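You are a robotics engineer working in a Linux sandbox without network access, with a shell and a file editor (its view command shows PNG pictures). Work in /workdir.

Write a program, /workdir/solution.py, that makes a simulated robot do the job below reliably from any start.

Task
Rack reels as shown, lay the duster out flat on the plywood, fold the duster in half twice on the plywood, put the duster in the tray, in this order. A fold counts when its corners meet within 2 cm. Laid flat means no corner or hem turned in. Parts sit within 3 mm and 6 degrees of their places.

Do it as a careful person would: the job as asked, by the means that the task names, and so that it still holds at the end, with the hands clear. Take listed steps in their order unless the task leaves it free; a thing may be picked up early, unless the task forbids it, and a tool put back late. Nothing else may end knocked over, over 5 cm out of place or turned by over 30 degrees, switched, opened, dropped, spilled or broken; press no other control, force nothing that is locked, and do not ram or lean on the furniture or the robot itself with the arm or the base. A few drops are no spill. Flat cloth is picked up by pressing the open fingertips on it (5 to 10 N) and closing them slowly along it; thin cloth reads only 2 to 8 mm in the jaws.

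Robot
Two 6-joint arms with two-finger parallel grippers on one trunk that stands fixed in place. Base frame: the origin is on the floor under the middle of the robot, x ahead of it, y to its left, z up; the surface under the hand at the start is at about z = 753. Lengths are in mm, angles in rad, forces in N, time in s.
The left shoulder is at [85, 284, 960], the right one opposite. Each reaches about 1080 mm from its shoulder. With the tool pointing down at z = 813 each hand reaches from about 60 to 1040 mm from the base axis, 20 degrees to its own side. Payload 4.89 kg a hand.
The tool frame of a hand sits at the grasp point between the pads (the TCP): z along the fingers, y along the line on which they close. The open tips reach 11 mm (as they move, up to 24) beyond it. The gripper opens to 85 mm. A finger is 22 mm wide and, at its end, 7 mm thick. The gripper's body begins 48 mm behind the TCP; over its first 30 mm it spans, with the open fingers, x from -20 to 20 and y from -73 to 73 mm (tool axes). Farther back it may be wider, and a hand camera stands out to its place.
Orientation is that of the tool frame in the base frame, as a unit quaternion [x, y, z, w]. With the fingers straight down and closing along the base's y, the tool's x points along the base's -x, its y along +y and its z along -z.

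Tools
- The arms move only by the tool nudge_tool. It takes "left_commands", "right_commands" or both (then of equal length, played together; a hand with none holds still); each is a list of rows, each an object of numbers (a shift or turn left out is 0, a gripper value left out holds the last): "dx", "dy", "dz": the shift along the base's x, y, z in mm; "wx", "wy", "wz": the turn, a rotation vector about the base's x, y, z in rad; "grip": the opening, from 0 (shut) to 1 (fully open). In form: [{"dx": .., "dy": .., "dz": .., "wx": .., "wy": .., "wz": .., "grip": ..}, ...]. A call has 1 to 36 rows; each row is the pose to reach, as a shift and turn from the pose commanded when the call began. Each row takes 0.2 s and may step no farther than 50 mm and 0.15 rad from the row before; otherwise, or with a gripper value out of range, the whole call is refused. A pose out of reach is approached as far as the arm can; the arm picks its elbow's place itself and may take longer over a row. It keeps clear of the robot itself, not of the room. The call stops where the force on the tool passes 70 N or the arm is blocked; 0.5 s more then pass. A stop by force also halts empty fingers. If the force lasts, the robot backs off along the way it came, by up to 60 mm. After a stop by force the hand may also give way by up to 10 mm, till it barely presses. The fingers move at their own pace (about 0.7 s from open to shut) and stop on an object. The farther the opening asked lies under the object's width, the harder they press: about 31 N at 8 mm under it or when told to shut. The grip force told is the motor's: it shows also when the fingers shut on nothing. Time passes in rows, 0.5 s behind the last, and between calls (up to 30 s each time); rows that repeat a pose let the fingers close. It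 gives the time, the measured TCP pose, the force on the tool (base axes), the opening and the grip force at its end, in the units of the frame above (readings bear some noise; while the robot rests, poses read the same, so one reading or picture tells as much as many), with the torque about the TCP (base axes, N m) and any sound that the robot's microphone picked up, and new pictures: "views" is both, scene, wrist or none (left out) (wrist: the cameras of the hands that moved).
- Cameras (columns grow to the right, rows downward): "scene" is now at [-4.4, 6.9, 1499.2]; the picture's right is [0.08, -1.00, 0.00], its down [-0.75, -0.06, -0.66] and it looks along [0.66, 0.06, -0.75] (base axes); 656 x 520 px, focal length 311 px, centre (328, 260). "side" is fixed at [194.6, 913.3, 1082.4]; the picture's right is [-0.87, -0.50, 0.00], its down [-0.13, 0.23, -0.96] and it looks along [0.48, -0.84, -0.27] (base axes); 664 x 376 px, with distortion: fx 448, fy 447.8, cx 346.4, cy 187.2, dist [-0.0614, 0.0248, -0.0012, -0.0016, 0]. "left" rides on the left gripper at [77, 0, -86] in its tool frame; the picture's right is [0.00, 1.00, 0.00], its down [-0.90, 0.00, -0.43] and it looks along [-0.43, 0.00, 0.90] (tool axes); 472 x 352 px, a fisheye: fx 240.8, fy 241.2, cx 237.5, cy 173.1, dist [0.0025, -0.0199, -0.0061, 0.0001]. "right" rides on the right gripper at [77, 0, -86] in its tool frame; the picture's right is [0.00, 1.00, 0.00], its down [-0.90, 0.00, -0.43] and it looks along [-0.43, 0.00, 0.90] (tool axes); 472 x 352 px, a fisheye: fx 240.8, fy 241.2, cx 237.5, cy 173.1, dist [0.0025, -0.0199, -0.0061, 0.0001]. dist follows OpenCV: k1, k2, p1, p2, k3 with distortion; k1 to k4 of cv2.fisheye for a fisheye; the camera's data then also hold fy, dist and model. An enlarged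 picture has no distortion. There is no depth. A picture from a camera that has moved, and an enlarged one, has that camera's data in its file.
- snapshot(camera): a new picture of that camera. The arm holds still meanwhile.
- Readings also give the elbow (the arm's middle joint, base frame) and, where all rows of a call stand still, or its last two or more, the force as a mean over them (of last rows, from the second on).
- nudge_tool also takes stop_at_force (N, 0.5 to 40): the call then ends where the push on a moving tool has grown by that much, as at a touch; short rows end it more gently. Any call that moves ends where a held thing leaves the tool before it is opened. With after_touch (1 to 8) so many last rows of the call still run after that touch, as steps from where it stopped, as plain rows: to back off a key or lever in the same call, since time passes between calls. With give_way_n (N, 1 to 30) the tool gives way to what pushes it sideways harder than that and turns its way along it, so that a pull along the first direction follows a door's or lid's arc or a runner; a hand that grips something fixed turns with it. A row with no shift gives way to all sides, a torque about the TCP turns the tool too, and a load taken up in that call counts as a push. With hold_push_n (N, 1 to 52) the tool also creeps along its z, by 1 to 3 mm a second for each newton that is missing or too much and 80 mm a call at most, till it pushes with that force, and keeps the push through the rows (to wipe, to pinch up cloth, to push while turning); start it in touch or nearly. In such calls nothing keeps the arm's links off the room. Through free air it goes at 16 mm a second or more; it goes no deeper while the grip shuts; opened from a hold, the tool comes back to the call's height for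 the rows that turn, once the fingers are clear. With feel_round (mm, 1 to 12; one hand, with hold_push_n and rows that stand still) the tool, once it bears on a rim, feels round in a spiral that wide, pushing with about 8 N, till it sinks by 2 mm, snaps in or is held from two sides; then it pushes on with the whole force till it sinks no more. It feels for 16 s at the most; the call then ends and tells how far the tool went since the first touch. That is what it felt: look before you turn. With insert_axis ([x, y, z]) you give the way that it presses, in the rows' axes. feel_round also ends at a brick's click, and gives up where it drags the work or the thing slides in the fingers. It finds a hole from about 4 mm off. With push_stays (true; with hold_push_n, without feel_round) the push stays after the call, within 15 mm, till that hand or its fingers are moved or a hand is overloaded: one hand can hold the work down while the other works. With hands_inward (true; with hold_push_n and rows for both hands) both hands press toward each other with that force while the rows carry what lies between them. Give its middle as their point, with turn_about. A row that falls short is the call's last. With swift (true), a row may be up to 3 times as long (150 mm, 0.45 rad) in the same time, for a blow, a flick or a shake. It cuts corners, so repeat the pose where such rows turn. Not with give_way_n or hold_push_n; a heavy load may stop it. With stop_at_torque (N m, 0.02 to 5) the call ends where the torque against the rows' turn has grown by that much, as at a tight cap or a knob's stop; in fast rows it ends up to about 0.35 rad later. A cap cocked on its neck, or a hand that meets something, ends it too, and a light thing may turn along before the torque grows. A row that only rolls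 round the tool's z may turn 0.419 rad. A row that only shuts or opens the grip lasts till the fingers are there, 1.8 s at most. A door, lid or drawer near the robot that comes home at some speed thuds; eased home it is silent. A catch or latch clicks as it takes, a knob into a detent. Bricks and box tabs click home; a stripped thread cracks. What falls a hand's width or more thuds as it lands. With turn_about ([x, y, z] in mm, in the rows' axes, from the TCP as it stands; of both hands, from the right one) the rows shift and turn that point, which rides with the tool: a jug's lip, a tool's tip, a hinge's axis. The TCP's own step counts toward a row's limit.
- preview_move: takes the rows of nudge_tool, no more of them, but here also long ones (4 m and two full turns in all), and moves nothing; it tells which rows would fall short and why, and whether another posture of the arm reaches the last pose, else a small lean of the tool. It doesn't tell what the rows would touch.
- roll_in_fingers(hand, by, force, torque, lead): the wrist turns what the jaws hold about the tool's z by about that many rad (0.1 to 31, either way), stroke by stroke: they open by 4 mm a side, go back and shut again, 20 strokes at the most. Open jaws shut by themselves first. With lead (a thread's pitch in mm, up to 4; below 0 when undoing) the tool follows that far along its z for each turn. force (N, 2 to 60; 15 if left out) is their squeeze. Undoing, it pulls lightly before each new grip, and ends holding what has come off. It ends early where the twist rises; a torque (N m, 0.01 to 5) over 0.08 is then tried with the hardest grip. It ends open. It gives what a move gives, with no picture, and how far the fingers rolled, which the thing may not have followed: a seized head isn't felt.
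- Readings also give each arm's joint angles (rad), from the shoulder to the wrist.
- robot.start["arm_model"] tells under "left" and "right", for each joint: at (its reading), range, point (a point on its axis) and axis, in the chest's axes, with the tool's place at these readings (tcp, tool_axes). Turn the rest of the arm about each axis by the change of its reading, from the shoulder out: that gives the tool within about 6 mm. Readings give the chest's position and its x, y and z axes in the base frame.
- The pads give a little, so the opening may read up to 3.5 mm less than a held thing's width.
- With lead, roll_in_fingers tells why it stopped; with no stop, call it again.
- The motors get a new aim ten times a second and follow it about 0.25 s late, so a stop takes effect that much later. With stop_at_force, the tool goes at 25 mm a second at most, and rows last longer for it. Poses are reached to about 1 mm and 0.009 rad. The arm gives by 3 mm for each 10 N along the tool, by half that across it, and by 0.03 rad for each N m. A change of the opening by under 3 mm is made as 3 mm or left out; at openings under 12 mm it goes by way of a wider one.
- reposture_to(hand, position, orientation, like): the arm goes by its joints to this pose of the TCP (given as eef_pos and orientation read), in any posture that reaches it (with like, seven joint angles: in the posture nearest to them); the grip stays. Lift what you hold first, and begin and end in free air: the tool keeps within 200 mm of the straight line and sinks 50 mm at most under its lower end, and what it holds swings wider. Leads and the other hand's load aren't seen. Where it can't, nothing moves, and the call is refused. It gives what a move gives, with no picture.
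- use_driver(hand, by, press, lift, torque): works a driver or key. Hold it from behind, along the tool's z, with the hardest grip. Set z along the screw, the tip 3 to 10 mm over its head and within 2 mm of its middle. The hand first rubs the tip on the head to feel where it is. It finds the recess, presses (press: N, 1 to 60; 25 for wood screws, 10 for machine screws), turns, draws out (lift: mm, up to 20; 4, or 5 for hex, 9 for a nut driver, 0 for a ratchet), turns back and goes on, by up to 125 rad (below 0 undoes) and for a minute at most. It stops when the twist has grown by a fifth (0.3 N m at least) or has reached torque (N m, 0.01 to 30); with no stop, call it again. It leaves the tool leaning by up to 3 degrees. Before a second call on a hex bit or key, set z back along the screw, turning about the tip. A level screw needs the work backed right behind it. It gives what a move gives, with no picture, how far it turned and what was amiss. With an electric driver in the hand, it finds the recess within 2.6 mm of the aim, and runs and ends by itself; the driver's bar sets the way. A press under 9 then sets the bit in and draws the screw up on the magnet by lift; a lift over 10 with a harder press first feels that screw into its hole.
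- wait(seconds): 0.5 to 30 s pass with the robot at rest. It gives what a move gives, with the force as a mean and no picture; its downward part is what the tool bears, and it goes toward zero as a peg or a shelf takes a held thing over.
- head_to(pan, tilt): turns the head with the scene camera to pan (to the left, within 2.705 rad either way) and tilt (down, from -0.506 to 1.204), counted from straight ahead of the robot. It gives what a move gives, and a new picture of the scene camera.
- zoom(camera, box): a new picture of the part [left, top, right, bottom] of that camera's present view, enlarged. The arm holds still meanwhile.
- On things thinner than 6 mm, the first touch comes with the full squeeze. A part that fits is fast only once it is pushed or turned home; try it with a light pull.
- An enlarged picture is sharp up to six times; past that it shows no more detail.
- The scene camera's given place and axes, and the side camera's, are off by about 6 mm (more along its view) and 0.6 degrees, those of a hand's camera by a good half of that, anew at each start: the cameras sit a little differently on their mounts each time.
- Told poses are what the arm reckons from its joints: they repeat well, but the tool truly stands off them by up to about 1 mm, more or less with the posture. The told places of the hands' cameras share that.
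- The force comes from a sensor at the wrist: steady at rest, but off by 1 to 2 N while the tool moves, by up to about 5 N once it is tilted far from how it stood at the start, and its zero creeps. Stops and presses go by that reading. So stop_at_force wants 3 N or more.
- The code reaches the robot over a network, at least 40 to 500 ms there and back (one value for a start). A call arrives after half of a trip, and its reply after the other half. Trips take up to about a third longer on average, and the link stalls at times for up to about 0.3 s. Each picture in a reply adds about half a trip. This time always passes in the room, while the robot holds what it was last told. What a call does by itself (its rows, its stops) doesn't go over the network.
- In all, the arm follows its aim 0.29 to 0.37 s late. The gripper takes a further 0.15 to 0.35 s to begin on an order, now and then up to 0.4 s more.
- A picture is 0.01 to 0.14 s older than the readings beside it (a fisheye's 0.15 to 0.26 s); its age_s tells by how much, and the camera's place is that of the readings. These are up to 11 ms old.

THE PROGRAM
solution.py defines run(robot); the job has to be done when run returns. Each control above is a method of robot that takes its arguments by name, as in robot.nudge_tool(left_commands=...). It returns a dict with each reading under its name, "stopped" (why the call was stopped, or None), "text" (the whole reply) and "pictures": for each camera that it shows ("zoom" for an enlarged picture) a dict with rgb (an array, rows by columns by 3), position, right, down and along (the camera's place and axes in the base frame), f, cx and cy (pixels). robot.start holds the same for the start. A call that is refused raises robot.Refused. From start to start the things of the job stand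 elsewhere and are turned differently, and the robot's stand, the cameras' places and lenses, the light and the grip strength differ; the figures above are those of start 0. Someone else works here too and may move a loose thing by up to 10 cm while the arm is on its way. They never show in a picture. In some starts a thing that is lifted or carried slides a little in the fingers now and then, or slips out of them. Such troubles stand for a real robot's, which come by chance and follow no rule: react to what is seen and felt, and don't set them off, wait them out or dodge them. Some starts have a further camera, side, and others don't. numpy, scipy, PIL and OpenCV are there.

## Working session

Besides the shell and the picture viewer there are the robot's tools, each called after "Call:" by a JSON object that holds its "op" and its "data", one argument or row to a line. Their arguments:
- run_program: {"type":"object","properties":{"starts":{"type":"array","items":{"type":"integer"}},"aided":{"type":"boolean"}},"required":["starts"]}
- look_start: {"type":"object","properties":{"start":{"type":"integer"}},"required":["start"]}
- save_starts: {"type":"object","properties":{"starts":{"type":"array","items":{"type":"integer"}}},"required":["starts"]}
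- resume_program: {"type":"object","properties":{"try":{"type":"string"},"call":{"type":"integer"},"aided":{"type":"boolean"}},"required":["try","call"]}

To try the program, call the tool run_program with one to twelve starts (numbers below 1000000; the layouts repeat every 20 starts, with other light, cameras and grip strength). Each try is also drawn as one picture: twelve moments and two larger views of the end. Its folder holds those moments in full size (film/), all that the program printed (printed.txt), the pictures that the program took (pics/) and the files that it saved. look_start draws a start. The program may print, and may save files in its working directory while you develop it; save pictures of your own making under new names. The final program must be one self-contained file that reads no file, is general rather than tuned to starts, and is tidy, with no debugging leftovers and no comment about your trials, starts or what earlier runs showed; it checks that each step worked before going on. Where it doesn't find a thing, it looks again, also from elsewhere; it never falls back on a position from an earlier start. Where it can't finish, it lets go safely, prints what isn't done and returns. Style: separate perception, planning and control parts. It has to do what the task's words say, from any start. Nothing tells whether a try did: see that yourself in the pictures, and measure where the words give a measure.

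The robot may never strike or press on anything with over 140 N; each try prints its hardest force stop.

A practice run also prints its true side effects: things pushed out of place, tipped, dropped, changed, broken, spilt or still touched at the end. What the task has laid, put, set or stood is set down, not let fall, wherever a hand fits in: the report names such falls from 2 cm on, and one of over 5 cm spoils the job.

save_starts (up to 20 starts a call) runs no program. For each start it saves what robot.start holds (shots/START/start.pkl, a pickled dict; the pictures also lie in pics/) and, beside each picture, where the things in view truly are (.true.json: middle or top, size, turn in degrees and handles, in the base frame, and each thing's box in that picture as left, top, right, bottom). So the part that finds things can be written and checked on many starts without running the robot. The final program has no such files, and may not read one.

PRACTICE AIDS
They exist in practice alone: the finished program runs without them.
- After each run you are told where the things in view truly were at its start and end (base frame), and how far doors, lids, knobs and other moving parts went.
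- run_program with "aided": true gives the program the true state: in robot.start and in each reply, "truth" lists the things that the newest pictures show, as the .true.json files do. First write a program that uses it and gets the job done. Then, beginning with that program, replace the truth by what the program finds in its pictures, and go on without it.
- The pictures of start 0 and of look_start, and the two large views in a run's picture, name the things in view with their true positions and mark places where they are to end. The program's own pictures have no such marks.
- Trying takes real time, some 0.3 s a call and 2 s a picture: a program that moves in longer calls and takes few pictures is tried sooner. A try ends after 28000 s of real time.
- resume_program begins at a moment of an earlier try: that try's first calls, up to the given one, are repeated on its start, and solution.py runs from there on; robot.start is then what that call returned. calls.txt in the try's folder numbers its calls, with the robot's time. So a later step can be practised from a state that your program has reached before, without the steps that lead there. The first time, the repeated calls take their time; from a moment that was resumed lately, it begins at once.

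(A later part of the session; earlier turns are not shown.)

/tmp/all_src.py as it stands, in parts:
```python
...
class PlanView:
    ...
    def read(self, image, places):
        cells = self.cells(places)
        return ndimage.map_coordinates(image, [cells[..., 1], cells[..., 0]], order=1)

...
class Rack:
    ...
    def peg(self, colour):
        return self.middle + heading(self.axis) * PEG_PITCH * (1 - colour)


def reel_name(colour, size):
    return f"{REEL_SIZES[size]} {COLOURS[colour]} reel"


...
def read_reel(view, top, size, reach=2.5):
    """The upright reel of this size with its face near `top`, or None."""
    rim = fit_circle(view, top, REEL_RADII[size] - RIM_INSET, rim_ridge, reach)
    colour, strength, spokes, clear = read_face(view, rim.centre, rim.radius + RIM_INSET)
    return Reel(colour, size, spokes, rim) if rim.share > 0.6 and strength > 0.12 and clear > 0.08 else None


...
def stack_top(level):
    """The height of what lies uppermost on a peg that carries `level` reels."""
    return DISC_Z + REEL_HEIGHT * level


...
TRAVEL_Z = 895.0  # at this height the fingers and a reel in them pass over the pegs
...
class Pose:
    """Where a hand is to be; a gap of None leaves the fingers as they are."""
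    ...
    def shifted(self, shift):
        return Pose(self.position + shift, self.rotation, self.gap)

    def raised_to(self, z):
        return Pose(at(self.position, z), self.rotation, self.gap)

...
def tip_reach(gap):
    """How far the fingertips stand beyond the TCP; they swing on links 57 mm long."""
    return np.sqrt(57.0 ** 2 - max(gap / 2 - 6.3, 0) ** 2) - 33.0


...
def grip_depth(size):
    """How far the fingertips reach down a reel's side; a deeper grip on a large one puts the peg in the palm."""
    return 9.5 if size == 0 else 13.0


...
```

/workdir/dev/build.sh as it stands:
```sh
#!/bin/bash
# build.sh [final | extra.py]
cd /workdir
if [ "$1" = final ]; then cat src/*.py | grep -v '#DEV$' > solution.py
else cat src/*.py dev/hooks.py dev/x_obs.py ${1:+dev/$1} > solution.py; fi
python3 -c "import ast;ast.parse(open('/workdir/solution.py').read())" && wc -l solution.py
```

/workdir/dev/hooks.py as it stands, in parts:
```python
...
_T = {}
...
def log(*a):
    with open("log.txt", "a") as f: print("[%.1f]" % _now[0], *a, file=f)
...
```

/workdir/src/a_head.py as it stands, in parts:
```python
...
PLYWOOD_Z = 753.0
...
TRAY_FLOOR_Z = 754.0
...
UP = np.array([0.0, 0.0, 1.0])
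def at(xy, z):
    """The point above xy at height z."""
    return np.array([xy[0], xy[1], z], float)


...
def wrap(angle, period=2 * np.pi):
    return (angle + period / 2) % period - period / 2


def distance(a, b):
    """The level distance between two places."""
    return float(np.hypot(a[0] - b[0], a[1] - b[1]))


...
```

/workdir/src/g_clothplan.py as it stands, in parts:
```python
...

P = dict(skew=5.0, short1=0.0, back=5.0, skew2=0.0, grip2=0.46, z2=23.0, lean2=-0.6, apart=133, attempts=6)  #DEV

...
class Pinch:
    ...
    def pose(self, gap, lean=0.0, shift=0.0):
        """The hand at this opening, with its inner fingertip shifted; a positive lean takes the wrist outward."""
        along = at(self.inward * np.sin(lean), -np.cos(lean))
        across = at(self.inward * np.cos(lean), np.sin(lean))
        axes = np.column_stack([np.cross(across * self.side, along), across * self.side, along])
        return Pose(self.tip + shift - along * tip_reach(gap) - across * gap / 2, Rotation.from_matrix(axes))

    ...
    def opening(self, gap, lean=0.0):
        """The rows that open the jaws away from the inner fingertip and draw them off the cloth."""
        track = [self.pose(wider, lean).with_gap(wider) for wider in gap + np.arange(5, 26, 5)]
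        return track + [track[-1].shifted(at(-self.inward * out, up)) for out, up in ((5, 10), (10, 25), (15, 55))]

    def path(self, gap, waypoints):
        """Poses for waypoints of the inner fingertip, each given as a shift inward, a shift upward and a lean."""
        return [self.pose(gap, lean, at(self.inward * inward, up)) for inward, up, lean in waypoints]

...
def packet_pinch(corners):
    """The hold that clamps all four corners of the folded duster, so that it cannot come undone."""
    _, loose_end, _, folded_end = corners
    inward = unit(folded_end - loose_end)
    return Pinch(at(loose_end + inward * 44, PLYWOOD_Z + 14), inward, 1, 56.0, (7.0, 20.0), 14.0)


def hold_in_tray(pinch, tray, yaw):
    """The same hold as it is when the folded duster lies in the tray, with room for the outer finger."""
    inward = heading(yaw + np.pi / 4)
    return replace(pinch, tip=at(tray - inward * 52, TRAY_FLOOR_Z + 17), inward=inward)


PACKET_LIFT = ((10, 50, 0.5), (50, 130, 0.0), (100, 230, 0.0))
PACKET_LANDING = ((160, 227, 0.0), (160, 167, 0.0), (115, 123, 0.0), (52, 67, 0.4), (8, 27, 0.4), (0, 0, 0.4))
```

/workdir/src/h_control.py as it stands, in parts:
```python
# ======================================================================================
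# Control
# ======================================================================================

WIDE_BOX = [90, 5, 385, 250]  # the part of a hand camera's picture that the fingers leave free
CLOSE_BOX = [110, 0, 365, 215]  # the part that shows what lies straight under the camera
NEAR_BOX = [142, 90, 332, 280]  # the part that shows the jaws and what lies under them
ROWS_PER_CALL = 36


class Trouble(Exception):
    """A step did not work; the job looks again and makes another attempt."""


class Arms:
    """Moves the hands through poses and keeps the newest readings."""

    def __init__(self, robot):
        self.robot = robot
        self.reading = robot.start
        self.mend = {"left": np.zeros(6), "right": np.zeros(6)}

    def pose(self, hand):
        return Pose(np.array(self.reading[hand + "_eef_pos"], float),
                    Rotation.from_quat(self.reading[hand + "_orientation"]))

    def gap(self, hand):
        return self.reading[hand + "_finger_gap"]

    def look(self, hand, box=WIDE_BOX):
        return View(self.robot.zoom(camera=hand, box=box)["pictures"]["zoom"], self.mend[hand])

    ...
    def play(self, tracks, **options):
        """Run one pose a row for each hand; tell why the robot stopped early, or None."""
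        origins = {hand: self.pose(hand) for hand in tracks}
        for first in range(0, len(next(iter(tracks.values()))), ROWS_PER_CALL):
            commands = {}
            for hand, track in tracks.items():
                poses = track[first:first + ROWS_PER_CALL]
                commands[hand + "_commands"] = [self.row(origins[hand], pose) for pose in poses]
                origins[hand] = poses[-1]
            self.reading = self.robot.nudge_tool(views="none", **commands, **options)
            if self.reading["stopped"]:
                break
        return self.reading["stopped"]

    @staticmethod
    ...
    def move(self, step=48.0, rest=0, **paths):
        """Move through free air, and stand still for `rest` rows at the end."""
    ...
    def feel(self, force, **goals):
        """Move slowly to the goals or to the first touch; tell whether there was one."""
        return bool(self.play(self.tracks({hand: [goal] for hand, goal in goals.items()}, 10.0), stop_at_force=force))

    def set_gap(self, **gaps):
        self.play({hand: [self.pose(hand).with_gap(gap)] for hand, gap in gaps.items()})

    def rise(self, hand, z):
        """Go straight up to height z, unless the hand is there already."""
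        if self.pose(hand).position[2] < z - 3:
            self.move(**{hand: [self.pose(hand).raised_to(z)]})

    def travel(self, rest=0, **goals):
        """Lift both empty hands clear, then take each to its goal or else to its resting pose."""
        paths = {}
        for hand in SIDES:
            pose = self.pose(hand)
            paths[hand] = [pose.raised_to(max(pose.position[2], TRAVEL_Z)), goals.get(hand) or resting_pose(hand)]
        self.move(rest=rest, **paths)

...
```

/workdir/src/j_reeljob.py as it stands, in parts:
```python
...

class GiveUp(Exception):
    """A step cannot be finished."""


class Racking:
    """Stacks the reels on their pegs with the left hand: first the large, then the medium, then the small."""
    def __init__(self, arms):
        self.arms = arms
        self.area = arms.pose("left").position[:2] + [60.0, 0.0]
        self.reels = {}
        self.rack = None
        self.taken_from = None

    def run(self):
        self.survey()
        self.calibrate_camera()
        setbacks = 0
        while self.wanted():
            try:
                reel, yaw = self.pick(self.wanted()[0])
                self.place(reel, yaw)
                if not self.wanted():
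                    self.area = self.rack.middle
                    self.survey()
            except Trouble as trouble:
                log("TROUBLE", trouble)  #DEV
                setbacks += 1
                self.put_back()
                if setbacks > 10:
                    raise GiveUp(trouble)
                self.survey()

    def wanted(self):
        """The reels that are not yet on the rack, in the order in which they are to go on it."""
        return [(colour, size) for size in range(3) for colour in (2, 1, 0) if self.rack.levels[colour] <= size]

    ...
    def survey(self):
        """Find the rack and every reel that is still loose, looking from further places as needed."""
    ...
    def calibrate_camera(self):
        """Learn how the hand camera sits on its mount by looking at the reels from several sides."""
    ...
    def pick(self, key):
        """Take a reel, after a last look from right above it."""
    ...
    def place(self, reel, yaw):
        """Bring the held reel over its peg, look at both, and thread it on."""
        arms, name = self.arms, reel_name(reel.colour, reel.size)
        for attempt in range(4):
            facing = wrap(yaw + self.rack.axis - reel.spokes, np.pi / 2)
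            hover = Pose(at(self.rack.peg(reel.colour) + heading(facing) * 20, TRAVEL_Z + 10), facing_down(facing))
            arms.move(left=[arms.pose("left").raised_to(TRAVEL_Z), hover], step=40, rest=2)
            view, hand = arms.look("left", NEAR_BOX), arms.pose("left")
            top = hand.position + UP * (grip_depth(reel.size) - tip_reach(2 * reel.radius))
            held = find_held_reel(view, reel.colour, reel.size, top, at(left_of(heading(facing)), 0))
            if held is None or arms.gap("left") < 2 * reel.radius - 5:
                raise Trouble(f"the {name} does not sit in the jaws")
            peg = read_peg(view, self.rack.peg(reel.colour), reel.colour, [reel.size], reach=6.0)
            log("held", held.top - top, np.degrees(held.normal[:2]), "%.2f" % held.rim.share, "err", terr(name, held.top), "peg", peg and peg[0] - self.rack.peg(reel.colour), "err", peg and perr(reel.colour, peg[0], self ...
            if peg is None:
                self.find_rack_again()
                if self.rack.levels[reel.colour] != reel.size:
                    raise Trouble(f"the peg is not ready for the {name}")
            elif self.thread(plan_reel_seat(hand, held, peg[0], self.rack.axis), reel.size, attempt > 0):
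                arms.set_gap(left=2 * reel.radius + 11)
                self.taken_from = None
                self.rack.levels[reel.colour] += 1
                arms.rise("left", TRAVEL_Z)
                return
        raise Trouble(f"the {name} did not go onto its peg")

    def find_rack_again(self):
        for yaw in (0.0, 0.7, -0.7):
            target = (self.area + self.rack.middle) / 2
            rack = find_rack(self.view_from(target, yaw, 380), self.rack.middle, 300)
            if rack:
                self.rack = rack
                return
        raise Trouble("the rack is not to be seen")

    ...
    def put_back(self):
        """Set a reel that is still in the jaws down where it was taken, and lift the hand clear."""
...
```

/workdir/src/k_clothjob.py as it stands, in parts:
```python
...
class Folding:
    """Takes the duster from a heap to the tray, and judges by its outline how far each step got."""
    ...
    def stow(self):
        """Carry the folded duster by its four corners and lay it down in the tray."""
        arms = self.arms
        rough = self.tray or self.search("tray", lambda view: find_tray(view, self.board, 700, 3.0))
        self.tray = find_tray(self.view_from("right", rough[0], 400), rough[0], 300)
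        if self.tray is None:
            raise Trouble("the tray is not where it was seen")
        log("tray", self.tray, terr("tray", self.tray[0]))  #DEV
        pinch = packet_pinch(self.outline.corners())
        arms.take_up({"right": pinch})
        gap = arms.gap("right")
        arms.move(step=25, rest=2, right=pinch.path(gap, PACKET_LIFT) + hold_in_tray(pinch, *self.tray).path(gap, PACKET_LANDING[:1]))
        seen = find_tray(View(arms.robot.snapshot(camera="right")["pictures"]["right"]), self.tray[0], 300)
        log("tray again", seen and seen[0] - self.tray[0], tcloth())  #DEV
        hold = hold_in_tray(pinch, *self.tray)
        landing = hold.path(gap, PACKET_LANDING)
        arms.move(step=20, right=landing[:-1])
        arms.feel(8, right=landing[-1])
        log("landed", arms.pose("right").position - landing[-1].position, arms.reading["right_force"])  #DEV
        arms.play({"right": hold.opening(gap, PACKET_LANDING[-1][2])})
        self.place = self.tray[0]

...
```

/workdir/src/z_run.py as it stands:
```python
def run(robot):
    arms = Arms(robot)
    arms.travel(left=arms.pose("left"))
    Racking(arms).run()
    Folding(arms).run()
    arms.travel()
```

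```bash
cd /workdir && python3 - <<'E'
p='src/g_clothplan.py'; s=open(p).read()
s=s.replace("skew=5.0, short1=0.0, back=5.0","skew=6.0, short1=-2.0, back=4.0")
s=s.replace("inward * 44, PLYWOOD_Z + 14), inward, 1, 56.0,","inward * 36, PLYWOOD_Z + 14), inward, 1, 50.0,")
s=s.replace("at(tray - inward * 52, TRAY_FLOOR_Z + 17)","at(tray - inward * 68, TRAY_FLOOR_Z + 30)")
s=s.replace("((160, 227, 0.0), (160, 167, 0.0), (115, 123, 0.0), (52, 67, 0.4), (8, 27, 0.4), (0, 0, 0.4))","((160, 214, 0.0), (160, 154, 0.0), (115, 110, 0.0), (52, 54, 0.0), (8, 14, 0.0), (0, 0, 0.0))")
open(p,'w').write(s)
p='src/k_clothjob.py'; s=open(p).read()
s=s.replace('''        hold = hold_in_tray(pinch, *self.tray)
        landing = hold.path(gap, PACKET_LANDING)
        arms.move(step=20, right=landing[:-1])
        arms.feel(8, right=landing[-1])
        log("landed", arms.pose("right").position - landing[-1].position, arms.reading["right_force"])  #DEV
        arms.play({"right": hold.opening(gap, PACKET_LANDING[-1][2])})
''','''        if seen and distance(seen[0], self.tray[0]) > 20:
            self.tray = seen
        hold = hold_in_tray(pinch, *self.tray)
        arms.move(step=20, right=hold.path(gap, PACKET_LANDING))
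        arms.play({"right": hold.opening(gap)})
''')
open(p,'w').write(s)
E
sed -n 75,235p src/c_reels.py
```

```text
    """How much each place along a ray looks like the edge of a coloured disc."""
    level = ndimage.gaussian_filter1d(tint(rgb, colour), 2.0, axis=1)
    return 1.7 * (np.roll(level, 5, axis=1) - np.roll(level, -5, axis=1))


def trace_circle(view, centre, radius, feature, reach, normal=UP):
    """The points near a circle where rays from its middle meet the feature."""
    points = circle_points(centre, radius + np.arange(-reach - 2.5, reach + 2.6, 0.25), normal)
    rgb = view.sample(points)
    response = feature(rgb)
    rays, best = np.arange(len(points)), response[:, 10:-10].argmax(axis=1) + 10
    return points[rays, best][(response[rays, best] > 0.07) & (rgb.max(axis=2).min(axis=1) > 0)]


def fit_circle(view, centre, radius, feature, reach):
    """The level circle of about this radius near `centre`."""
    circle = Circle(np.array(centre, float), radius, 0.0)
    for width in (reach, 2.0):
        points = trace_circle(view, circle.centre, circle.radius, feature, width)[:, :2]
        if len(points) < 12:
            return Circle(circle.centre, radius, 0.0)
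        grid = np.arange(-width, width + 0.1, 0.5)
        trials = circle.centre[:2] + np.stack(np.meshgrid(grid, grid), axis=-1).reshape(-1, 2)
        off = np.linalg.norm(points - trials[:, None], axis=2) - circle.radius
        first = trials[np.exp(-(off / 1.2) ** 2).sum(axis=1).argmax()]
        fit = least_squares(lambda v: np.linalg.norm(points - v[:2], axis=1) - v[2] * radius, [*first, 1.0],
                            bounds=([-np.inf, -np.inf, 0.92], [np.inf, np.inf, 1.08]), loss="cauchy", f_scale=0.4)
        circle = Circle(at(fit.x, centre[2]), fit.x[2] * radius, np.sum(np.abs(fit.fun) < 0.9) / 72)
    return circle


def read_face(view, top, radius, normal=UP):
    """The colour of a reel's face, how strong it is, the spokes' bearing and how clear they are."""
    rgb = view.sample(circle_points(top, np.linspace(HUB_RADIUS + 3, radius - 4, 8), normal, 120))
    tints = [np.median(tint(rgb, colour)) for colour in range(3)]
    level = whiteness(rgb).mean(axis=1)
    wave = np.fft.rfft(level)
    return int(np.argmax(tints)), max(tints), -np.angle(wave[4]) / 4, abs(wave[4]) / (abs(wave[0]) + 1)


def rim_score(plan, radius):
    """How much each cell looks like the middle of a reel of this radius."""
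    level = whiteness(plan.rgb)
    rings = [plan.ring_mean(level, r - 0.6, r + 0.6) for r in radius - RIM_INSET + np.arange(-4, 5)]
    return np.max([(rim - np.maximum((inside + outside) / 2, inside)) / (rim + 15)
                   for inside, rim, outside in zip(rings, rings[3:], rings[6:])], axis=0)


def disc_score(plan, colour):
    """How much each cell looks like the middle of one of the rack's discs."""
    level = np.clip(tint(plan.rgb, colour), -0.1, 0.4)
    return (plan.ring_mean(level, DISC_RADIUS - 4, DISC_RADIUS - 1)
            - plan.ring_mean(level, DISC_RADIUS + 1, DISC_RADIUS + 3))


def read_reel(view, top, size, reach=2.5):
    """The upright reel of this size with its face near `top`, or None."""
    rim = fit_circle(view, top, REEL_RADII[size] - RIM_INSET, rim_ridge, reach)
    colour, strength, spokes, clear = read_face(view, rim.centre, rim.radius + RIM_INSET)
    return Reel(colour, size, spokes, rim) if rim.share > 0.6 and strength > 0.12 and clear > 0.08 else None


def find_reels(view, centre, half):
    """The reels that stand upright on the table."""
    plan = PlanView(view, centre, half, TABLE_Z + REEL_HEIGHT)
    coloured = np.max([plan.ring_mean(tint(plan.rgb, c), 8, 14) for c in range(3)], axis=0) > 0.1
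    found = [read_reel(view, at(place, TABLE_Z + REEL_HEIGHT), size)
             for size, radius in enumerate(REEL_RADII)
             for place in plan.peaks(rim_score(plan, radius) * coloured, 0.12, 12)[:20]]
    reels = []
    for reel in sorted(filter(None, found), key=lambda r: -r.rim.share):
        if all(distance(reel.top, other.top) > 25 for other in reels):
            reels.append(reel)
    return reels


def stack_top(level):
    """The height of what lies uppermost on a peg that carries `level` reels."""
    return DISC_Z + REEL_HEIGHT * level


def read_peg(view, place, colour, levels=(3, 2, 1, 0), reach=4.0):
    """The middle of a peg near `place` and the number of reels on it, or None."""
    for level in levels:
        if level == 0:
            disc = fit_circle(view, at(place, DISC_Z), DISC_RADIUS, lambda rgb: disc_edge(rgb, colour), reach)
            return (disc.centre[:2], 0) if disc.share > 0.55 else None
        reel = read_reel(view, at(place, stack_top(level)), level - 1, reach)
        if reel and reel.colour == colour:
            return reel.top[:2], level
    return None


def find_rack(view, centre, half):
    """The rack, known by a red, a green and a blue disc or stack in a row; or None."""
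    pegs = [[], [], []]
    for level in range(4):
        plan = PlanView(view, centre, half, stack_top(level))
        rims = rim_score(plan, REEL_RADII[level - 1]) if level else None
        for colour in range(3):
            if level:
                places = plan.peaks(rims * (plan.ring_mean(tint(plan.rgb, colour), 8, 14) > 0.1), 0.12, 12)
            else:
                places = plan.peaks(disc_score(plan, colour), 0.04, 12)
            pegs[colour] += filter(None, (read_peg(view, place, colour, [level]) for place in places[:5]))
    racks = []
    for row in itertools.product(*pegs):
        red, green, blue = places = np.array([place for place, _ in row])
        misfit = distance((red + blue) / 2, green) / 2.5 + abs(distance(red, blue) / PEG_PITCH - 2) / 0.12
        if misfit < 1.5:
            racks.append((misfit, Rack(places.mean(axis=0), bearing(red - blue), [])))
    if not racks:
        return None
    rack = min(racks, key=lambda entry: entry[0])[1]
    rack.levels = [max(level for place, level in pegs[c] if distance(place, rack.peg(c)) < 8) for c in range(3)]
    return rack


def on_rack(view, reel, rack):
    """Whether what looks like a reel on the table is the top of one of the stacks."""
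    pixel = view.project(reel.top)
    return any(distance(view.on_plane(pixel, UP * stack_top(level)), rack.peg(reel.colour)) < 12
               for level in (1, 2, 3))


def find_held_reel(view, colour, size, top, across):
    """The reel in the jaws, which close along `across`; it may have slid or tipped between them."""
    rim, inner = REEL_RADII[size] - RIM_INSET, REEL_RADII[size] - 2 * RIM_INSET
    along = np.cross(across, UP)
    level = ndimage.gaussian_filter(whiteness(view.rgb).astype(np.float32), 1.5)

    def placed(values):
        normal = UP * np.cos(values[3]) + along * np.sin(values[3])
        return top + along * values[0] + across * values[1] + UP * values[2], normal

    def contrast(values):
        centre, normal = placed(values)
        pixels = view.project(circle_points(centre, [rim, rim - 3.2, HUB_RADIUS, 3.0], normal, 36))
        band, wire, hub, hole = ndimage.map_coordinates(level, [pixels[..., 1], pixels[..., 0]], order=1).mean(0)
        return band - wire + 0.5 * (hub - hole)

    trials = itertools.product(np.arange(-12, 12.1, 1.5), [-1.5, 0, 1.5], np.arange(-10, 6.1, 2),
                               np.arange(-0.3, 0.31, 0.1))
    values = np.array(max(trials, key=contrast), float)
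    for radius, feature, reach in ((rim, rim_ridge, 3.0), (inner, rim_edge, 1.5), (inner, rim_edge, 1.0)):
        centre, normal = placed(values)
        pixels = view.project(trace_circle(view, centre, radius, feature, reach, normal))
        if len(pixels) < 20:
            return None

        def misses(trial):
            middle, face = placed(trial)
            return np.linalg.norm(view.on_plane(pixels, middle, face) - middle, axis=1) - radius

        values, left = refine(misses, values, [1, 1, 1, 0.03], 0.3)
    centre, normal = placed(values)
    face, _, spokes, _ = read_face(view, centre, REEL_RADII[size], normal)
    circle = Circle(centre, rim, np.sum(np.abs(left) < 0.6) / 72)
    return Reel(colour, size, spokes, circle, normal) if circle.share > 0.5 and face == colour else None
```

```bash
cd /workdir && ls -d runs/016* | tr '\n' ' '; grep -h -B6 -A3 TROUBLE runs/016_start4/log.txt | cut -c1-220; grep -n -B4 -A3 "left the tool" runs/016_start4/moves.txt | sed 's/_commands//g' | cut -c1-330; grep -h thread runs/016*/log.txt | cut -c1-150 | awk '{print $NF, $(NF-1)}' | sort | uniq -c | sort -rn | head -5; grep -h thread runs/016_start4/log.txt | cut -c1-200 | head -3
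```

```text
runs/016_start1 runs/016_start13 runs/016_start19 runs/016_start4 runs/016_start6 runs/016_start7 [142.3] held [-0.3 -0.8 -0.3] [-0.3 -0.2] 0.96 err [ 0.2 -0.5] peg [ 1.1 -0. ] err [ 0.6 -1. ]
[148.6] thread [ 0.3 -0.2 -0.6] [-0.9, -1.1, 4.5] None
[154.8] pick medium red reel [603.7 357.  774. ] moved [0.9 0.  0. ] err [-0.3 -0. ] yaw 0.00
[165.8] held [-0.3 -1.  -1.2] [-0.8 -0.2] 0.94 err [-0.4 -0.9] peg [0.5 0.3] err [ 0.3 -0.6]
[172.0] thread [ 0.7 -0.4 -0.5] [-2.0, -0.3, 5.7] None
[178.3] pick small blue reel [512.8 575.5 774. ] moved [-0.5 -0.2  0. ] err [-0.2 -0.5] yaw 0.00
[186.8] TROUBLE a move was cut short: stopped in row 5 (left hand): the held thing left the tool; the commanded pose is now the measured one
[189.3] survey [614.9 474.5] Rack(middle=array([755.1, 444.1]), axis=1.5693105765043123, levels=[0, 0, 1]) [(0, 2), (1, 2), (2, 2)]
[196.2] survey [614.9 474.5] Rack(middle=array([755.1, 444.1]), axis=1.5693105765043123, levels=[0, 0, 1]) [(0, 2), (1, 2), (2, 2)]
[201.5] survey [714.9 474.5] Rack(middle=array([755.1, 444.1]), axis=1.5693105765043123, levels=[0, 0, 1]) [(0, 2), (1, 2), (2, 2)]
     16 po commanded
      8 pose commanded
      8 p commanded
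      5 pos commanded
      3 None 5.7]
[52.0] thread [ 0.3  0.8 -0.6] [0.0, 0.0, -0.6] stopped in row 9 (left hand): the force on the tool changed by as much as was asked; the commanded pose now lies on the row's line, as far along as the 
[75.3] thread [ 0.7 -0.5 -0.4] [-1.0, 0.3, 4.2] None
[101.5] thread [ 0.1 -0.2 -0.8] [-0.4, 0.2, 4.1] None
```

```bash
cd /workdir && python3 - <<'E'
p='src/j_reeljob.py'; s=open(p).read()
a=s.index("    def run(self):"); b=s.index("    def wanted(self):")
s=s[:a]+'''    def run(self):
        for _ in range(ATTEMPTS):
            try:
                self.put_back()
                self.survey()
                if not self.wanted():
                    return
                if not self.arms.mend["left"].any():
                    self.calibrate_camera()
                while self.wanted():
                    reel, yaw = self.pick(self.wanted()[0])
                    self.place(reel, yaw)
                    self.square_up(reel)
                self.area = self.rack.middle
            except Trouble as trouble:
                log("TROUBLE", trouble)  #DEV
                self.setback = trouble
        raise GiveUp(self.setback)

'''+s[b:]
s=s.replace("        self.taken_from = None\n\n    def run","        self.taken_from = None\n        self.setback = \"the reels did not stay on the rack\"\n\n    def run",1)
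s=s.replace('''    def find_rack_again(self):''','''    def square_up(self, reel):
        """Look at the reel that was just racked, and turn it on its peg if its spokes are not square."""
        arms, top = self.arms, at(self.rack.peg(reel.colour), stack_top(reel.size + 1))
        for _ in range(3):
            above = arms.pose("left")
            seated = read_reel(arms.look("left", NEAR_BOX), top, reel.size, 4.0)
            if seated is None or seated.colour != reel.colour:
                raise Trouble(f"the {reel_name(reel.colour, reel.size)} is not to be seen on its peg")
            turn = wrap(self.rack.axis - seated.spokes, np.pi / 2)
            log("seated", "%.1f" % np.degrees(turn), "%.2f" % seated.rim.share, "true", _T.get(reel_name(reel.colour, reel.size), {}).get("yaw"), _T.get("reel rack", {}).get("yaw"))  #DEV
            if abs(turn) < 0.07:
                return
            grasp = Pose(seated.top + UP * (tip_reach(2 * reel.radius) - grip_depth(reel.size)), above.rotation)
            arms.move(step=25, left=[grasp.raised_to(TRAVEL_Z), grasp.shifted(UP * 20)])
            arms.feel(6, left=grasp)
            arms.set_gap(left=0.0)
            arms.move(left=[Pose(grasp.position, Rotation.from_rotvec(UP * turn) * grasp.rotation)], rest=1)
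            self.release(reel)

    def release(self, reel):
        self.arms.set_gap(left=2 * reel.radius + 11)
        self.taken_from = None
        self.arms.move(left=[self.arms.pose("left").raised_to(TRAVEL_Z + 10)], rest=2)

    def find_rack_again(self):''')
s=s.replace('''                arms.set_gap(left=2 * reel.radius + 11)
                self.taken_from = None
                self.rack.levels[reel.colour] += 1
                arms.rise("left", TRAVEL_Z)
                return
''','''                self.rack.levels[reel.colour] += 1
                return self.release(reel)
''')
s=s.replace('''class GiveUp(Exception):''','''ATTEMPTS = 12


class GiveUp(Exception):''')
open(p,'w').write(s)
p='src/h_control.py'; s=open(p).read()
s=s.replace('''            self.reading = self.robot.nudge_tool(views="none", **commands, **options)
''','''            try:
                self.reading = self.robot.nudge_tool(views="none", **commands, **options)
            except self.robot.Refused as refusal:
                raise Trouble(f"a move was refused: {refusal}") from refusal
''')
open(p,'w').write(s)
open('src/z_run.py','w').write('''# ======================================================================================
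# The job as a whole
# ======================================================================================

STEPS = ("rack the reels", "lay the duster out flat", "fold it once", "fold it again", "put it in the tray")


def attempt(action):
    """Do one step of clearing up; if it fails, the next one is still tried."""
    try:
        action()
    except Trouble as trouble:
        print(f"While clearing up: {trouble}.")


def run(robot):
    arms = Arms(robot)
    racking, folding = Racking(arms), None
    try:
        arms.travel(left=arms.pose("left"))
        racking.run()
        folding = Folding(arms, racking.rack)
        folding.run()
        print("The reels are racked, and the duster lies folded in the tray.")
    except (GiveUp, Trouble, robot.Refused) as reason:
        print(f"Not done: {', '.join(STEPS[folding.stage + 1 if folding else 0:])} ({reason}).")
        attempt(folding.let_go if folding else racking.put_back)
    attempt(arms.travel)
''')
E
dev/build.sh
```

```text
1397 solution.py
```

Call:
{"op": "run_program", "data": {
  "starts": [4,7,19,20,22,33,34,37],
  "aided": true
}}

```text
start 4: the program ran to its end; ended at 446 s after 193 calls; force stops 0; side effects: none; picture: runs/029_start4/film.png
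truly, at the start (base frame, mm): reel rack middle [755.0, 445.0, 795.0], turned -90.0 degrees; large red reel middle [606.0, 436.0, 762.0], turned 66.0 degrees; large green reel middle [855.0, 474.0, 762.0], turned -68.0 degrees; large blue reel middle [650.0, 568.0, 762.0], turned -104.0 degrees; medium red reel middle [604.0, 357.0, 762.0], turned -105.0 degrees; medium green reel middle [569.0, 532.0, 762.0], turned -92.0 degrees; medium blue reel middle [501.0, 456.0, 762.0], turned -111.0 degrees; small red reel middle [576.0, 594.0, 762.0], turned -161.0 degrees; small green reel middle [491.0, 350.0, 762.0], turned -130.0 degrees; small blue reel middle [513.0, 576.0, 762.0], turned 89.0 degrees; duster middle [703.0, 48.0, 771.0], its own corners [[658.0, 71.0, 756.0], [674.0, -30.0, 756.0], [806.0, -53.0, 756.0], [679.0, 180.0, 757.0]], 37% lying open; plywood top [655.0, 90.0, 753.0], turned -90.0 degrees; tray top [566.0, -268.0, 754.0], turned -90.0 degrees; tray middle [566.0, -268.0, 765.0], turned -90.0 degrees
truly, at the end (base frame, mm): reel rack middle [755.0, 445.0, 795.0], turned -90.0 degrees; large red reel middle [755.0, 521.0, 771.0], turned 2.0 degrees; large green reel middle [755.0, 444.0, 771.0], turned -93.0 degrees; large blue reel middle [755.0, 369.0, 771.0], turned -94.0 degrees; medium red reel middle [756.0, 521.0, 795.0], turned -92.0 degrees; medium green reel middle [756.0, 445.0, 795.0], turned -7.0 degrees; medium blue reel middle [756.0, 369.0, 795.0], turned -92.0 degrees; small red reel middle [756.0, 521.0, 819.0], turned 180.0 degrees; small green reel middle [756.0, 445.0, 819.0], turned -89.0 degrees; small blue reel middle [756.0, 369.0, 819.0], turned 89.0 degrees; duster middle [555.0, -267.0, 766.0], its own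 corners [[483.0, -339.0, 776.0], [482.0, -341.0, 757.0], [483.0, -351.0, 764.0], [486.0, -351.0, 771.0]], 27% lying open; plywood top [655.0, 90.0, 753.0], turned -90.0 degrees; tray top [566.0, -268.0, 754.0], turned -90.0 degrees; tray middle [566.0, -268.0, 765.0], turned -90.0 degrees; plug middle [716.0, -395.0, 768.0], turned 67.0 degrees; relay middle [736.0, -514.0, 767.0], turned 0.0 degrees
The reels are racked, and the duster lies folded in the tray.

start 7: the program ran to its end; ended at 350 s after 193 calls; force stops 0; side effects: none; picture: runs/029_start7/film.png
truly, at the start (base frame, mm): reel rack middle [743.0, 297.0, 795.0], turned 88.0 degrees; large red reel middle [625.0, 305.0, 762.0], turned -119.0 degrees; large green reel middle [584.0, 200.0, 762.0], turned -57.0 degrees; large blue reel middle [636.0, 417.0, 762.0], turned -7.0 degrees; medium red reel middle [472.0, 404.0, 762.0], turned -54.0 degrees; medium green reel middle [543.0, 439.0, 762.0], turned -96.0 degrees; medium blue reel middle [841.0, 285.0, 762.0], turned 47.0 degrees; small red reel middle [550.0, 315.0, 762.0], turned -114.0 degrees; small green reel middle [485.0, 244.0, 762.0], turned 23.0 degrees; small blue reel middle [494.0, 167.0, 763.0], turned -39.0 degrees; duster middle [711.0, -9.0, 771.0], its own corners [[673.0, 35.0, 756.0], [668.0, -77.0, 759.0], [769.0, -127.0, 757.0], [720.0, 129.0, 757.0]], 36% lying open; plywood top [655.0, -60.0, 753.0], turned -90.0 degrees; tray top [563.0, -404.0, 754.0], turned -88.0 degrees; tray middle [563.0, -404.0, 765.0], turned -88.0 degrees; leaflet middle [997.0, 193.0, 883.0], turned -90.0 degrees
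truly, at the end (base frame, mm): reel rack middle [743.0, 297.0, 795.0], turned 88.0 degrees; large red reel middle [740.0, 221.0, 771.0], turned -93.0 degrees; large green reel middle [743.0, 297.0, 771.0], turned -92.0 degrees; large blue reel middle [746.0, 373.0, 771.0], turned -4.0 degrees; medium red reel middle [740.0, 222.0, 795.0], turned -87.0 degrees; medium green reel middle [743.0, 297.0, 795.0], turned -99.0 degrees; medium blue reel middle [746.0, 374.0, 795.0], turned 86.0 degrees; small red reel middle [741.0, 222.0, 819.0], turned -92.0 degrees; small green reel middle [744.0, 297.0, 819.0], turned -3.0 degrees; small blue reel middle [746.0, 374.0, 819.0], turned -4.0 degrees; duster middle [549.0, -400.0, 767.0], its own corners [[484.0, -477.0, 776.0], [479.0, -473.0, 757.0], [478.0, -486.0, 764.0], [485.0, -487.0, 771.0]], 26% lying open; plywood top [655.0, -60.0, 753.0], turned -90.0 degrees; tray top [563.0, -404.0, 754.0], turned -88.0 degrees; tray middle [563.0, -404.0, 765.0], turned -88.0 degrees; plug middle [716.0, -545.0, 768.0], turned 67.0 degrees; wire coil middle [778.0, -548.0, 800.0], turned -83.0 degrees
The reels are racked, and the duster lies folded in the tray.

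start 19: the program ran to its end; ended at 386 s after 202 calls; force stops 0; side effects: none; picture: runs/029_start19/film.png
truly, at the start (base frame, mm): reel rack middle [755.0, 395.0, 795.0], turned -90.0 degrees; large red reel middle [841.0, 418.0, 762.0], turned -98.0 degrees; large green reel middle [611.0, 336.0, 762.0], turned -98.0 degrees; large blue reel middle [563.0, 465.0, 762.0], turned -85.0 degrees; medium red reel middle [481.0, 275.0, 762.0], turned 120.0 degrees; medium green reel middle [462.0, 403.0, 762.0], turned -61.0 degrees; medium blue reel middle [647.0, 455.0, 762.0], turned -38.0 degrees; small red reel middle [707.0, 546.0, 762.0], turned -112.0 degrees; small green reel middle [488.0, 339.0, 762.0], turned 97.0 degrees; small blue reel middle [458.0, 519.0, 762.0], turned -146.0 degrees; duster middle [719.0, 60.0, 773.0], its own corners [[660.0, 93.0, 756.0], [690.0, -15.0, 756.0], [820.0, -32.0, 758.0], [664.0, 177.0, 756.0]], 33% lying open; plywood top [655.0, 40.0, 753.0], turned -90.0 degrees; tray top [561.0, -308.0, 754.0], turned -89.0 degrees; tray middle [561.0, -308.0, 765.0], turned -89.0 degrees; shard middle [808.0, -326.0, 757.0], turned 147.0 degrees; shard middle [783.0, -366.0, 754.0], turned 168.0 degrees
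truly, at the end (base frame, mm): reel rack middle [755.0, 395.0, 795.0], turned -90.0 degrees; large red reel middle [755.0, 471.0, 771.0], turned -180.0 degrees; large green reel middle [755.0, 395.0, 771.0], turned -92.0 degrees; large blue reel middle [755.0, 319.0, 771.0], turned -90.0 degrees; medium red reel middle [756.0, 472.0, 795.0], turned 89.0 degrees; medium green reel middle [755.0, 396.0, 795.0], turned -7.0 degrees; medium blue reel middle [755.0, 320.0, 795.0], turned -6.0 degrees; small red reel middle [756.0, 472.0, 819.0], turned -92.0 degrees; small green reel middle [755.0, 396.0, 819.0], turned 90.0 degrees; small blue reel middle [755.0, 319.0, 819.0], turned 179.0 degrees; duster middle [553.0, -76.0, 765.0], its own corners [[478.0, -146.0, 776.0], [484.0, -147.0, 757.0], [484.0, -155.0, 763.0], [481.0, -158.0, 773.0]], 27% lying open; plywood top [655.0, 40.0, 753.0], turned -90.0 degrees; tray top [561.0, -308.0, 754.0], turned -89.0 degrees; tray middle [561.0, -308.0, 765.0], turned -89.0 degrees; plug middle [716.0, -445.0, 768.0], turned 67.0 degrees; relay middle [736.0, -564.0, 767.0], turned 0.0 degrees
Not done: put it in the tray (the duster did not take the shape asked for).

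start 20: the program ran to its end; ended at 450 s after 244 calls; force stops 0; side effects: none; picture: runs/029_start20/film.png
truly, at the start (base frame, mm): reel rack middle [814.0, 391.0, 795.0], turned 85.0 degrees; large red reel middle [680.0, 369.0, 762.0], turned -77.0 degrees; large green reel middle [678.0, 286.0, 762.0], turned -169.0 degrees; large blue reel middle [671.0, 478.0, 762.0], turned -104.0 degrees; medium red reel middle [599.0, 299.0, 762.0], turned -101.0 degrees; medium green reel middle [498.0, 451.0, 762.0], turned -20.0 degrees; medium blue reel middle [556.0, 372.0, 762.0], turned 31.0 degrees; small red reel middle [507.0, 515.0, 762.0], turned 79.0 degrees; small green reel middle [595.0, 459.0, 762.0], turned 118.0 degrees; small blue reel middle [480.0, 328.0, 762.0], turned -114.0 degrees; duster middle [712.0, 76.0, 771.0], its own corners [[668.0, 107.0, 756.0], [689.0, 0.0, 756.0], [818.0, -20.0, 758.0], [689.0, 205.0, 757.0]], 36% lying open; plywood top [655.0, 40.0, 753.0], turned -90.0 degrees; tray top [578.0, -302.0, 754.0], turned -90.0 degrees; tray middle [578.0, -302.0, 765.0], turned -90.0 degrees
truly, at the end (base frame, mm): reel rack middle [814.0, 391.0, 795.0], turned 85.0 degrees; large red reel middle [808.0, 316.0, 771.0], turned -95.0 degrees; large green reel middle [815.0, 392.0, 771.0], turned -95.0 degrees; large blue reel middle [820.0, 468.0, 771.0], turned -96.0 degrees; medium red reel middle [808.0, 316.0, 795.0], turned -100.0 degrees; medium green reel middle [815.0, 391.0, 795.0], turned -87.0 degrees; medium blue reel middle [820.0, 468.0, 795.0], turned 79.0 degrees; small red reel middle [808.0, 316.0, 819.0], turned 84.0 degrees; small green reel middle [815.0, 391.0, 819.0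], turned 85.0 degrees; small blue reel middle [820.0, 468.0, 819.0], turned -96.0 degrees; duster middle [575.0, -298.0, 765.0], its own corners [[505.0, -369.0, 775.0], [496.0, -370.0, 758.0], [502.0, -380.0, 763.0], [503.0, -382.0, 771.0]], 26% lying open; plywood top [655.0, 40.0, 753.0], turned -90.0 degrees; tray top [578.0, -302.0, 754.0], turned -90.0 degrees; tray middle [578.0, -302.0, 765.0], turned -90.0 degrees; plug middle [716.0, -445.0, 768.0], turned 67.0 degrees; relay middle [736.0, -564.0, 767.0], turned 0.0 degrees
The reels are racked, and the duster lies folded in the tray.

start 22: the program ran to its end; ended at 398 s after 183 calls; force stops 0; side effects: none; picture: runs/029_start22/film.png
truly, at the start (base frame, mm): reel rack middle [839.0, 442.0, 795.0], turned -86.0 degrees; large red reel middle [729.0, 441.0, 762.0], turned -90.0 degrees; large green reel middle [710.0, 355.0, 762.0], turned -88.0 degrees; large blue reel middle [729.0, 540.0, 762.0], turned -77.0 degrees; medium red reel middle [555.0, 321.0, 764.0], turned 141.0 degrees; medium green reel middle [610.0, 566.0, 762.0], turned -7.0 degrees; medium blue reel middle [619.0, 463.0, 762.0], turned -75.0 degrees; small red reel middle [537.0, 562.0, 762.0], turned -83.0 degrees; small green reel middle [538.0, 485.0, 762.0], turned 32.0 degrees; small blue reel middle [530.0, 390.0, 762.0], turned -67.0 degrees; duster middle [719.0, 55.0, 771.0], its own corners [[683.0, 93.0, 756.0], [662.0, -6.0, 756.0], [779.0, -77.0, 757.0], [744.0, 188.0, 757.0]], 37% lying open; plywood top [705.0, 90.0, 753.0], turned -90.0 degrees; tray top [628.0, -252.0, 754.0], turned -90.0 degrees
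truly, at the end (base frame, mm): reel rack middle [839.0, 442.0, 795.0], turned -86.0 degrees; large red reel middle [835.0, 518.0, 771.0], turned -88.0 degrees; large green reel middle [839.0, 442.0, 771.0], turned -88.0 degrees; large blue reel middle [844.0, 367.0, 771.0], turned -88.0 degrees; medium red reel middle [835.0, 518.0, 795.0], turned 177.0 degrees; medium green reel middle [840.0, 442.0, 795.0], turned 2.0 degrees; medium blue reel middle [844.0, 366.0, 795.0], turned -82.0 degrees; small red reel middle [835.0, 519.0, 819.0], turned -87.0 degrees; small green reel middle [840.0, 442.0, 819.0], turned 93.0 degrees; small blue reel middle [844.0, 367.0, 819.0], turned -86.0 degrees; duster middle [619.0, -254.0, 766.0], its own corners [[547.0, -325.0, 775.0], [542.0, -329.0, 757.0], [550.0, -340.0, 763.0], [547.0, -336.0, 771.0]], 27% lying open; plywood top [705.0, 90.0, 753.0], turned -90.0 degrees; tray top [628.0, -252.0, 754.0], turned -90.0 degrees; tray middle [628.0, -252.0, 765.0], turned -90.0 degrees
The reels are racked, and the duster lies folded in the tray.

start 33: the program ran to its end; ended at 395 s after 191 calls; force stops 0; side effects: none; picture: runs/029_start33/film.png
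truly, at the start (base frame, mm): reel rack middle [804.0, 438.0, 795.0], turned -90.0 degrees; large red reel middle [624.0, 399.0, 762.0], turned 102.0 degrees; large green reel middle [531.0, 352.0, 762.0], turned -171.0 degrees; large blue reel middle [712.0, 412.0, 762.0], turned -160.0 degrees; medium red reel middle [543.0, 586.0, 762.0], turned 88.0 degrees; medium green reel middle [551.0, 512.0, 762.0], turned 55.0 degrees; medium blue reel middle [884.0, 401.0, 762.0], turned -116.0 degrees; small red reel middle [693.0, 570.0, 762.0], turned 137.0 degrees; small green reel middle [556.0, 434.0, 762.0], turned -77.0 degrees; small blue reel middle [698.0, 322.0, 762.0], turned 85.0 degrees; duster middle [778.0, 54.0, 771.0], its own corners [[737.0, 103.0, 756.0], [729.0, -10.0, 756.0], [833.0, -74.0, 757.0], [814.0, 189.0, 757.0]], 37% lying open; plywood top [705.0, 90.0, 753.0], turned -90.0 degrees; tray top [624.0, -263.0, 754.0], turned -90.0 degrees; tray middle [624.0, -263.0, 765.0], turned -90.0 degrees
truly, at the end (base frame, mm): reel rack middle [804.0, 438.0, 795.0], turned -90.0 degrees; large red reel middle [804.0, 514.0, 771.0], turned 91.0 degrees; large green reel middle [804.0, 438.0, 771.0], turned -177.0 degrees; large blue reel middle [804.0, 362.0, 771.0], turned -180.0 degrees; medium red reel middle [805.0, 514.0, 795.0], turned 89.0 degrees; medium green reel middle [805.0, 438.0, 795.0], turned 88.0 degrees; medium blue reel middle [805.0, 362.0, 795.0], turned -97.0 degrees; small red reel middle [805.0, 515.0, 819.0], turned -178.0 degrees; small green reel middle [805.0, 438.0, 819.0], turned -91.0 degrees; small blue reel middle [805.0, 362.0, 819.0], turned 88.0 degrees; duster middle [608.0, -257.0, 766.0], its own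 corners [[538.0, -330.0, 776.0], [534.0, -332.0, 758.0], [535.0, -341.0, 765.0], [540.0, -342.0, 773.0]], 27% lying open; plywood top [705.0, 90.0, 753.0], turned -90.0 degrees; tray top [624.0, -263.0, 754.0], turned -90.0 degrees; tray middle [624.0, -263.0, 765.0], turned -90.0 degrees
The reels are racked, and the duster lies folded in the tray.

start 34: the program ran to its end; ended at 418 s after 179 calls; force stops 0; side effects: none; picture: runs/029_start34/film.png
truly, at the start (base frame, mm): reel rack middle [826.0, 459.0, 795.0], turned -100.0 degrees; large red reel middle [666.0, 438.0, 762.0], turned -87.0 degrees; large green reel middle [698.0, 357.0, 762.0], turned -75.0 degrees; large blue reel middle [718.0, 519.0, 762.0], turned -155.0 degrees; medium red reel middle [575.0, 397.0, 762.0], turned -139.0 degrees; medium green reel middle [495.0, 508.0, 762.0], turned 120.0 degrees; medium blue reel middle [572.0, 506.0, 762.0], turned -89.0 degrees; small red reel middle [588.0, 581.0, 762.0], turned 26.0 degrees; small green reel middle [681.0, 604.0, 762.0], turned 141.0 degrees; small blue reel middle [483.0, 384.0, 762.0], turned 151.0 degrees; duster middle [667.0, 120.0, 771.0], its own corners [[624.0, 152.0, 756.0], [636.0, 44.0, 756.0], [753.0, 13.0, 757.0], [655.0, 258.0, 757.0]], 36% lying open; plywood top [655.0, 90.0, 753.0], turned -90.0 degrees; tray top [567.0, -266.0, 754.0], turned -91.0 degrees; tray middle [567.0, -266.0, 765.0], turned -91.0 degrees; shard middle [808.0, -276.0, 757.0], turned 147.0 degrees; shard middle [783.0, -316.0, 754.0], turned 168.0 degrees
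truly, at the end (base frame, mm): reel rack middle [826.0, 459.0, 795.0], turned -100.0 degrees; large red reel middle [838.0, 533.0, 771.0], turned -100.0 degrees; large green reel middle [825.0, 458.0, 771.0], turned -100.0 degrees; large blue reel middle [812.0, 384.0, 771.0], turned 171.0 degrees; medium red reel middle [838.0, 533.0, 795.0], turned -96.0 degrees; medium green reel middle [825.0, 458.0, 795.0], turned 88.0 degrees; medium blue reel middle [813.0, 383.0, 795.0], turned -101.0 degrees; small red reel middle [838.0, 533.0, 819.0], turned -10.0 degrees; small green reel middle [825.0, 458.0, 819.0], turned 173.0 degrees; small blue reel middle [813.0, 383.0, 819.0], turned 170.0 degrees; duster middle [562.0, -261.0, 767.0], its own corners [[497.0, -336.0, 777.0], [492.0, -334.0, 757.0], [490.0, -346.0, 767.0], [498.0, -348.0, 773.0]], 26% lying open; plywood top [655.0, 90.0, 753.0], turned -90.0 degrees; tray top [567.0, -266.0, 754.0], turned -91.0 degrees; tray middle [567.0, -266.0, 765.0], turned -91.0 degrees; plug middle [716.0, -395.0, 768.0], turned 67.0 degrees; relay middle [736.0, -514.0, 767.0], turned 0.0 degrees
The reels are racked, and the duster lies folded in the tray.

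start 37: the program ran to its end; ended at 468 s after 201 calls; force stops 0; side effects: none; picture: runs/029_start37/film.png
truly, at the start (base frame, mm): reel rack middle [837.0, 322.0, 795.0], turned 109.0 degrees; large red reel middle [720.0, 301.0, 762.0], turned -97.0 degrees; large green reel middle [508.0, 197.0, 762.0], turned -84.0 degrees; large blue reel middle [708.0, 380.0, 762.0], turned -90.0 degrees; medium red reel middle [609.0, 301.0, 762.0], turned -64.0 degrees; medium green reel middle [564.0, 420.0, 762.0], turned 102.0 degrees; medium blue reel middle [646.0, 227.0, 762.0], turned 2.0 degrees; small red reel middle [533.0, 307.0, 762.0], turned 29.0 degrees; small green reel middle [635.0, 410.0, 762.0], turned 102.0 degrees; small blue reel middle [584.0, 168.0, 762.0], turned -114.0 degrees; duster middle [682.0, -31.0, 770.0], its own corners [[636.0, 4.0, 756.0], [643.0, -105.0, 756.0], [764.0, -141.0, 758.0], [687.0, 111.0, 757.0]], 37% lying open; plywood top [705.0, -60.0, 753.0], turned -90.0 degrees; tray top [616.0, -411.0, 754.0], turned -92.0 degrees
truly, at the end (base frame, mm): reel rack middle [837.0, 322.0, 795.0], turned 109.0 degrees; large red reel middle [862.0, 250.0, 771.0], turned -75.0 degrees; large green reel middle [837.0, 323.0, 771.0], turned -73.0 degrees; large blue reel middle [811.0, 394.0, 771.0], turned -70.0 degrees; medium red reel middle [863.0, 250.0, 795.0], turned -66.0 degrees; medium green reel middle [837.0, 322.0, 795.0], turned 113.0 degrees; medium blue reel middle [812.0, 393.0, 795.0], turned 23.0 degrees; small red reel middle [863.0, 250.0, 819.0], turned 20.0 degrees; small green reel middle [838.0, 322.0, 819.0], turned 108.0 degrees; small blue reel middle [812.0,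 393.0, 819.0], turned -73.0 degrees; duster middle [606.0, -409.0, 765.0], its own corners [[537.0, -480.0, 775.0], [526.0, -478.0, 758.0], [528.0, -490.0, 765.0], [538.0, -492.0, 770.0]], 27% lying open; plywood top [705.0, -60.0, 753.0], turned -90.0 degrees; tray top [616.0, -411.0, 754.0], turned -92.0 degrees; tray middle [616.0, -411.0, 765.0], turned -92.0 degrees
The reels are racked, and the duster lies folded in the tray.
```

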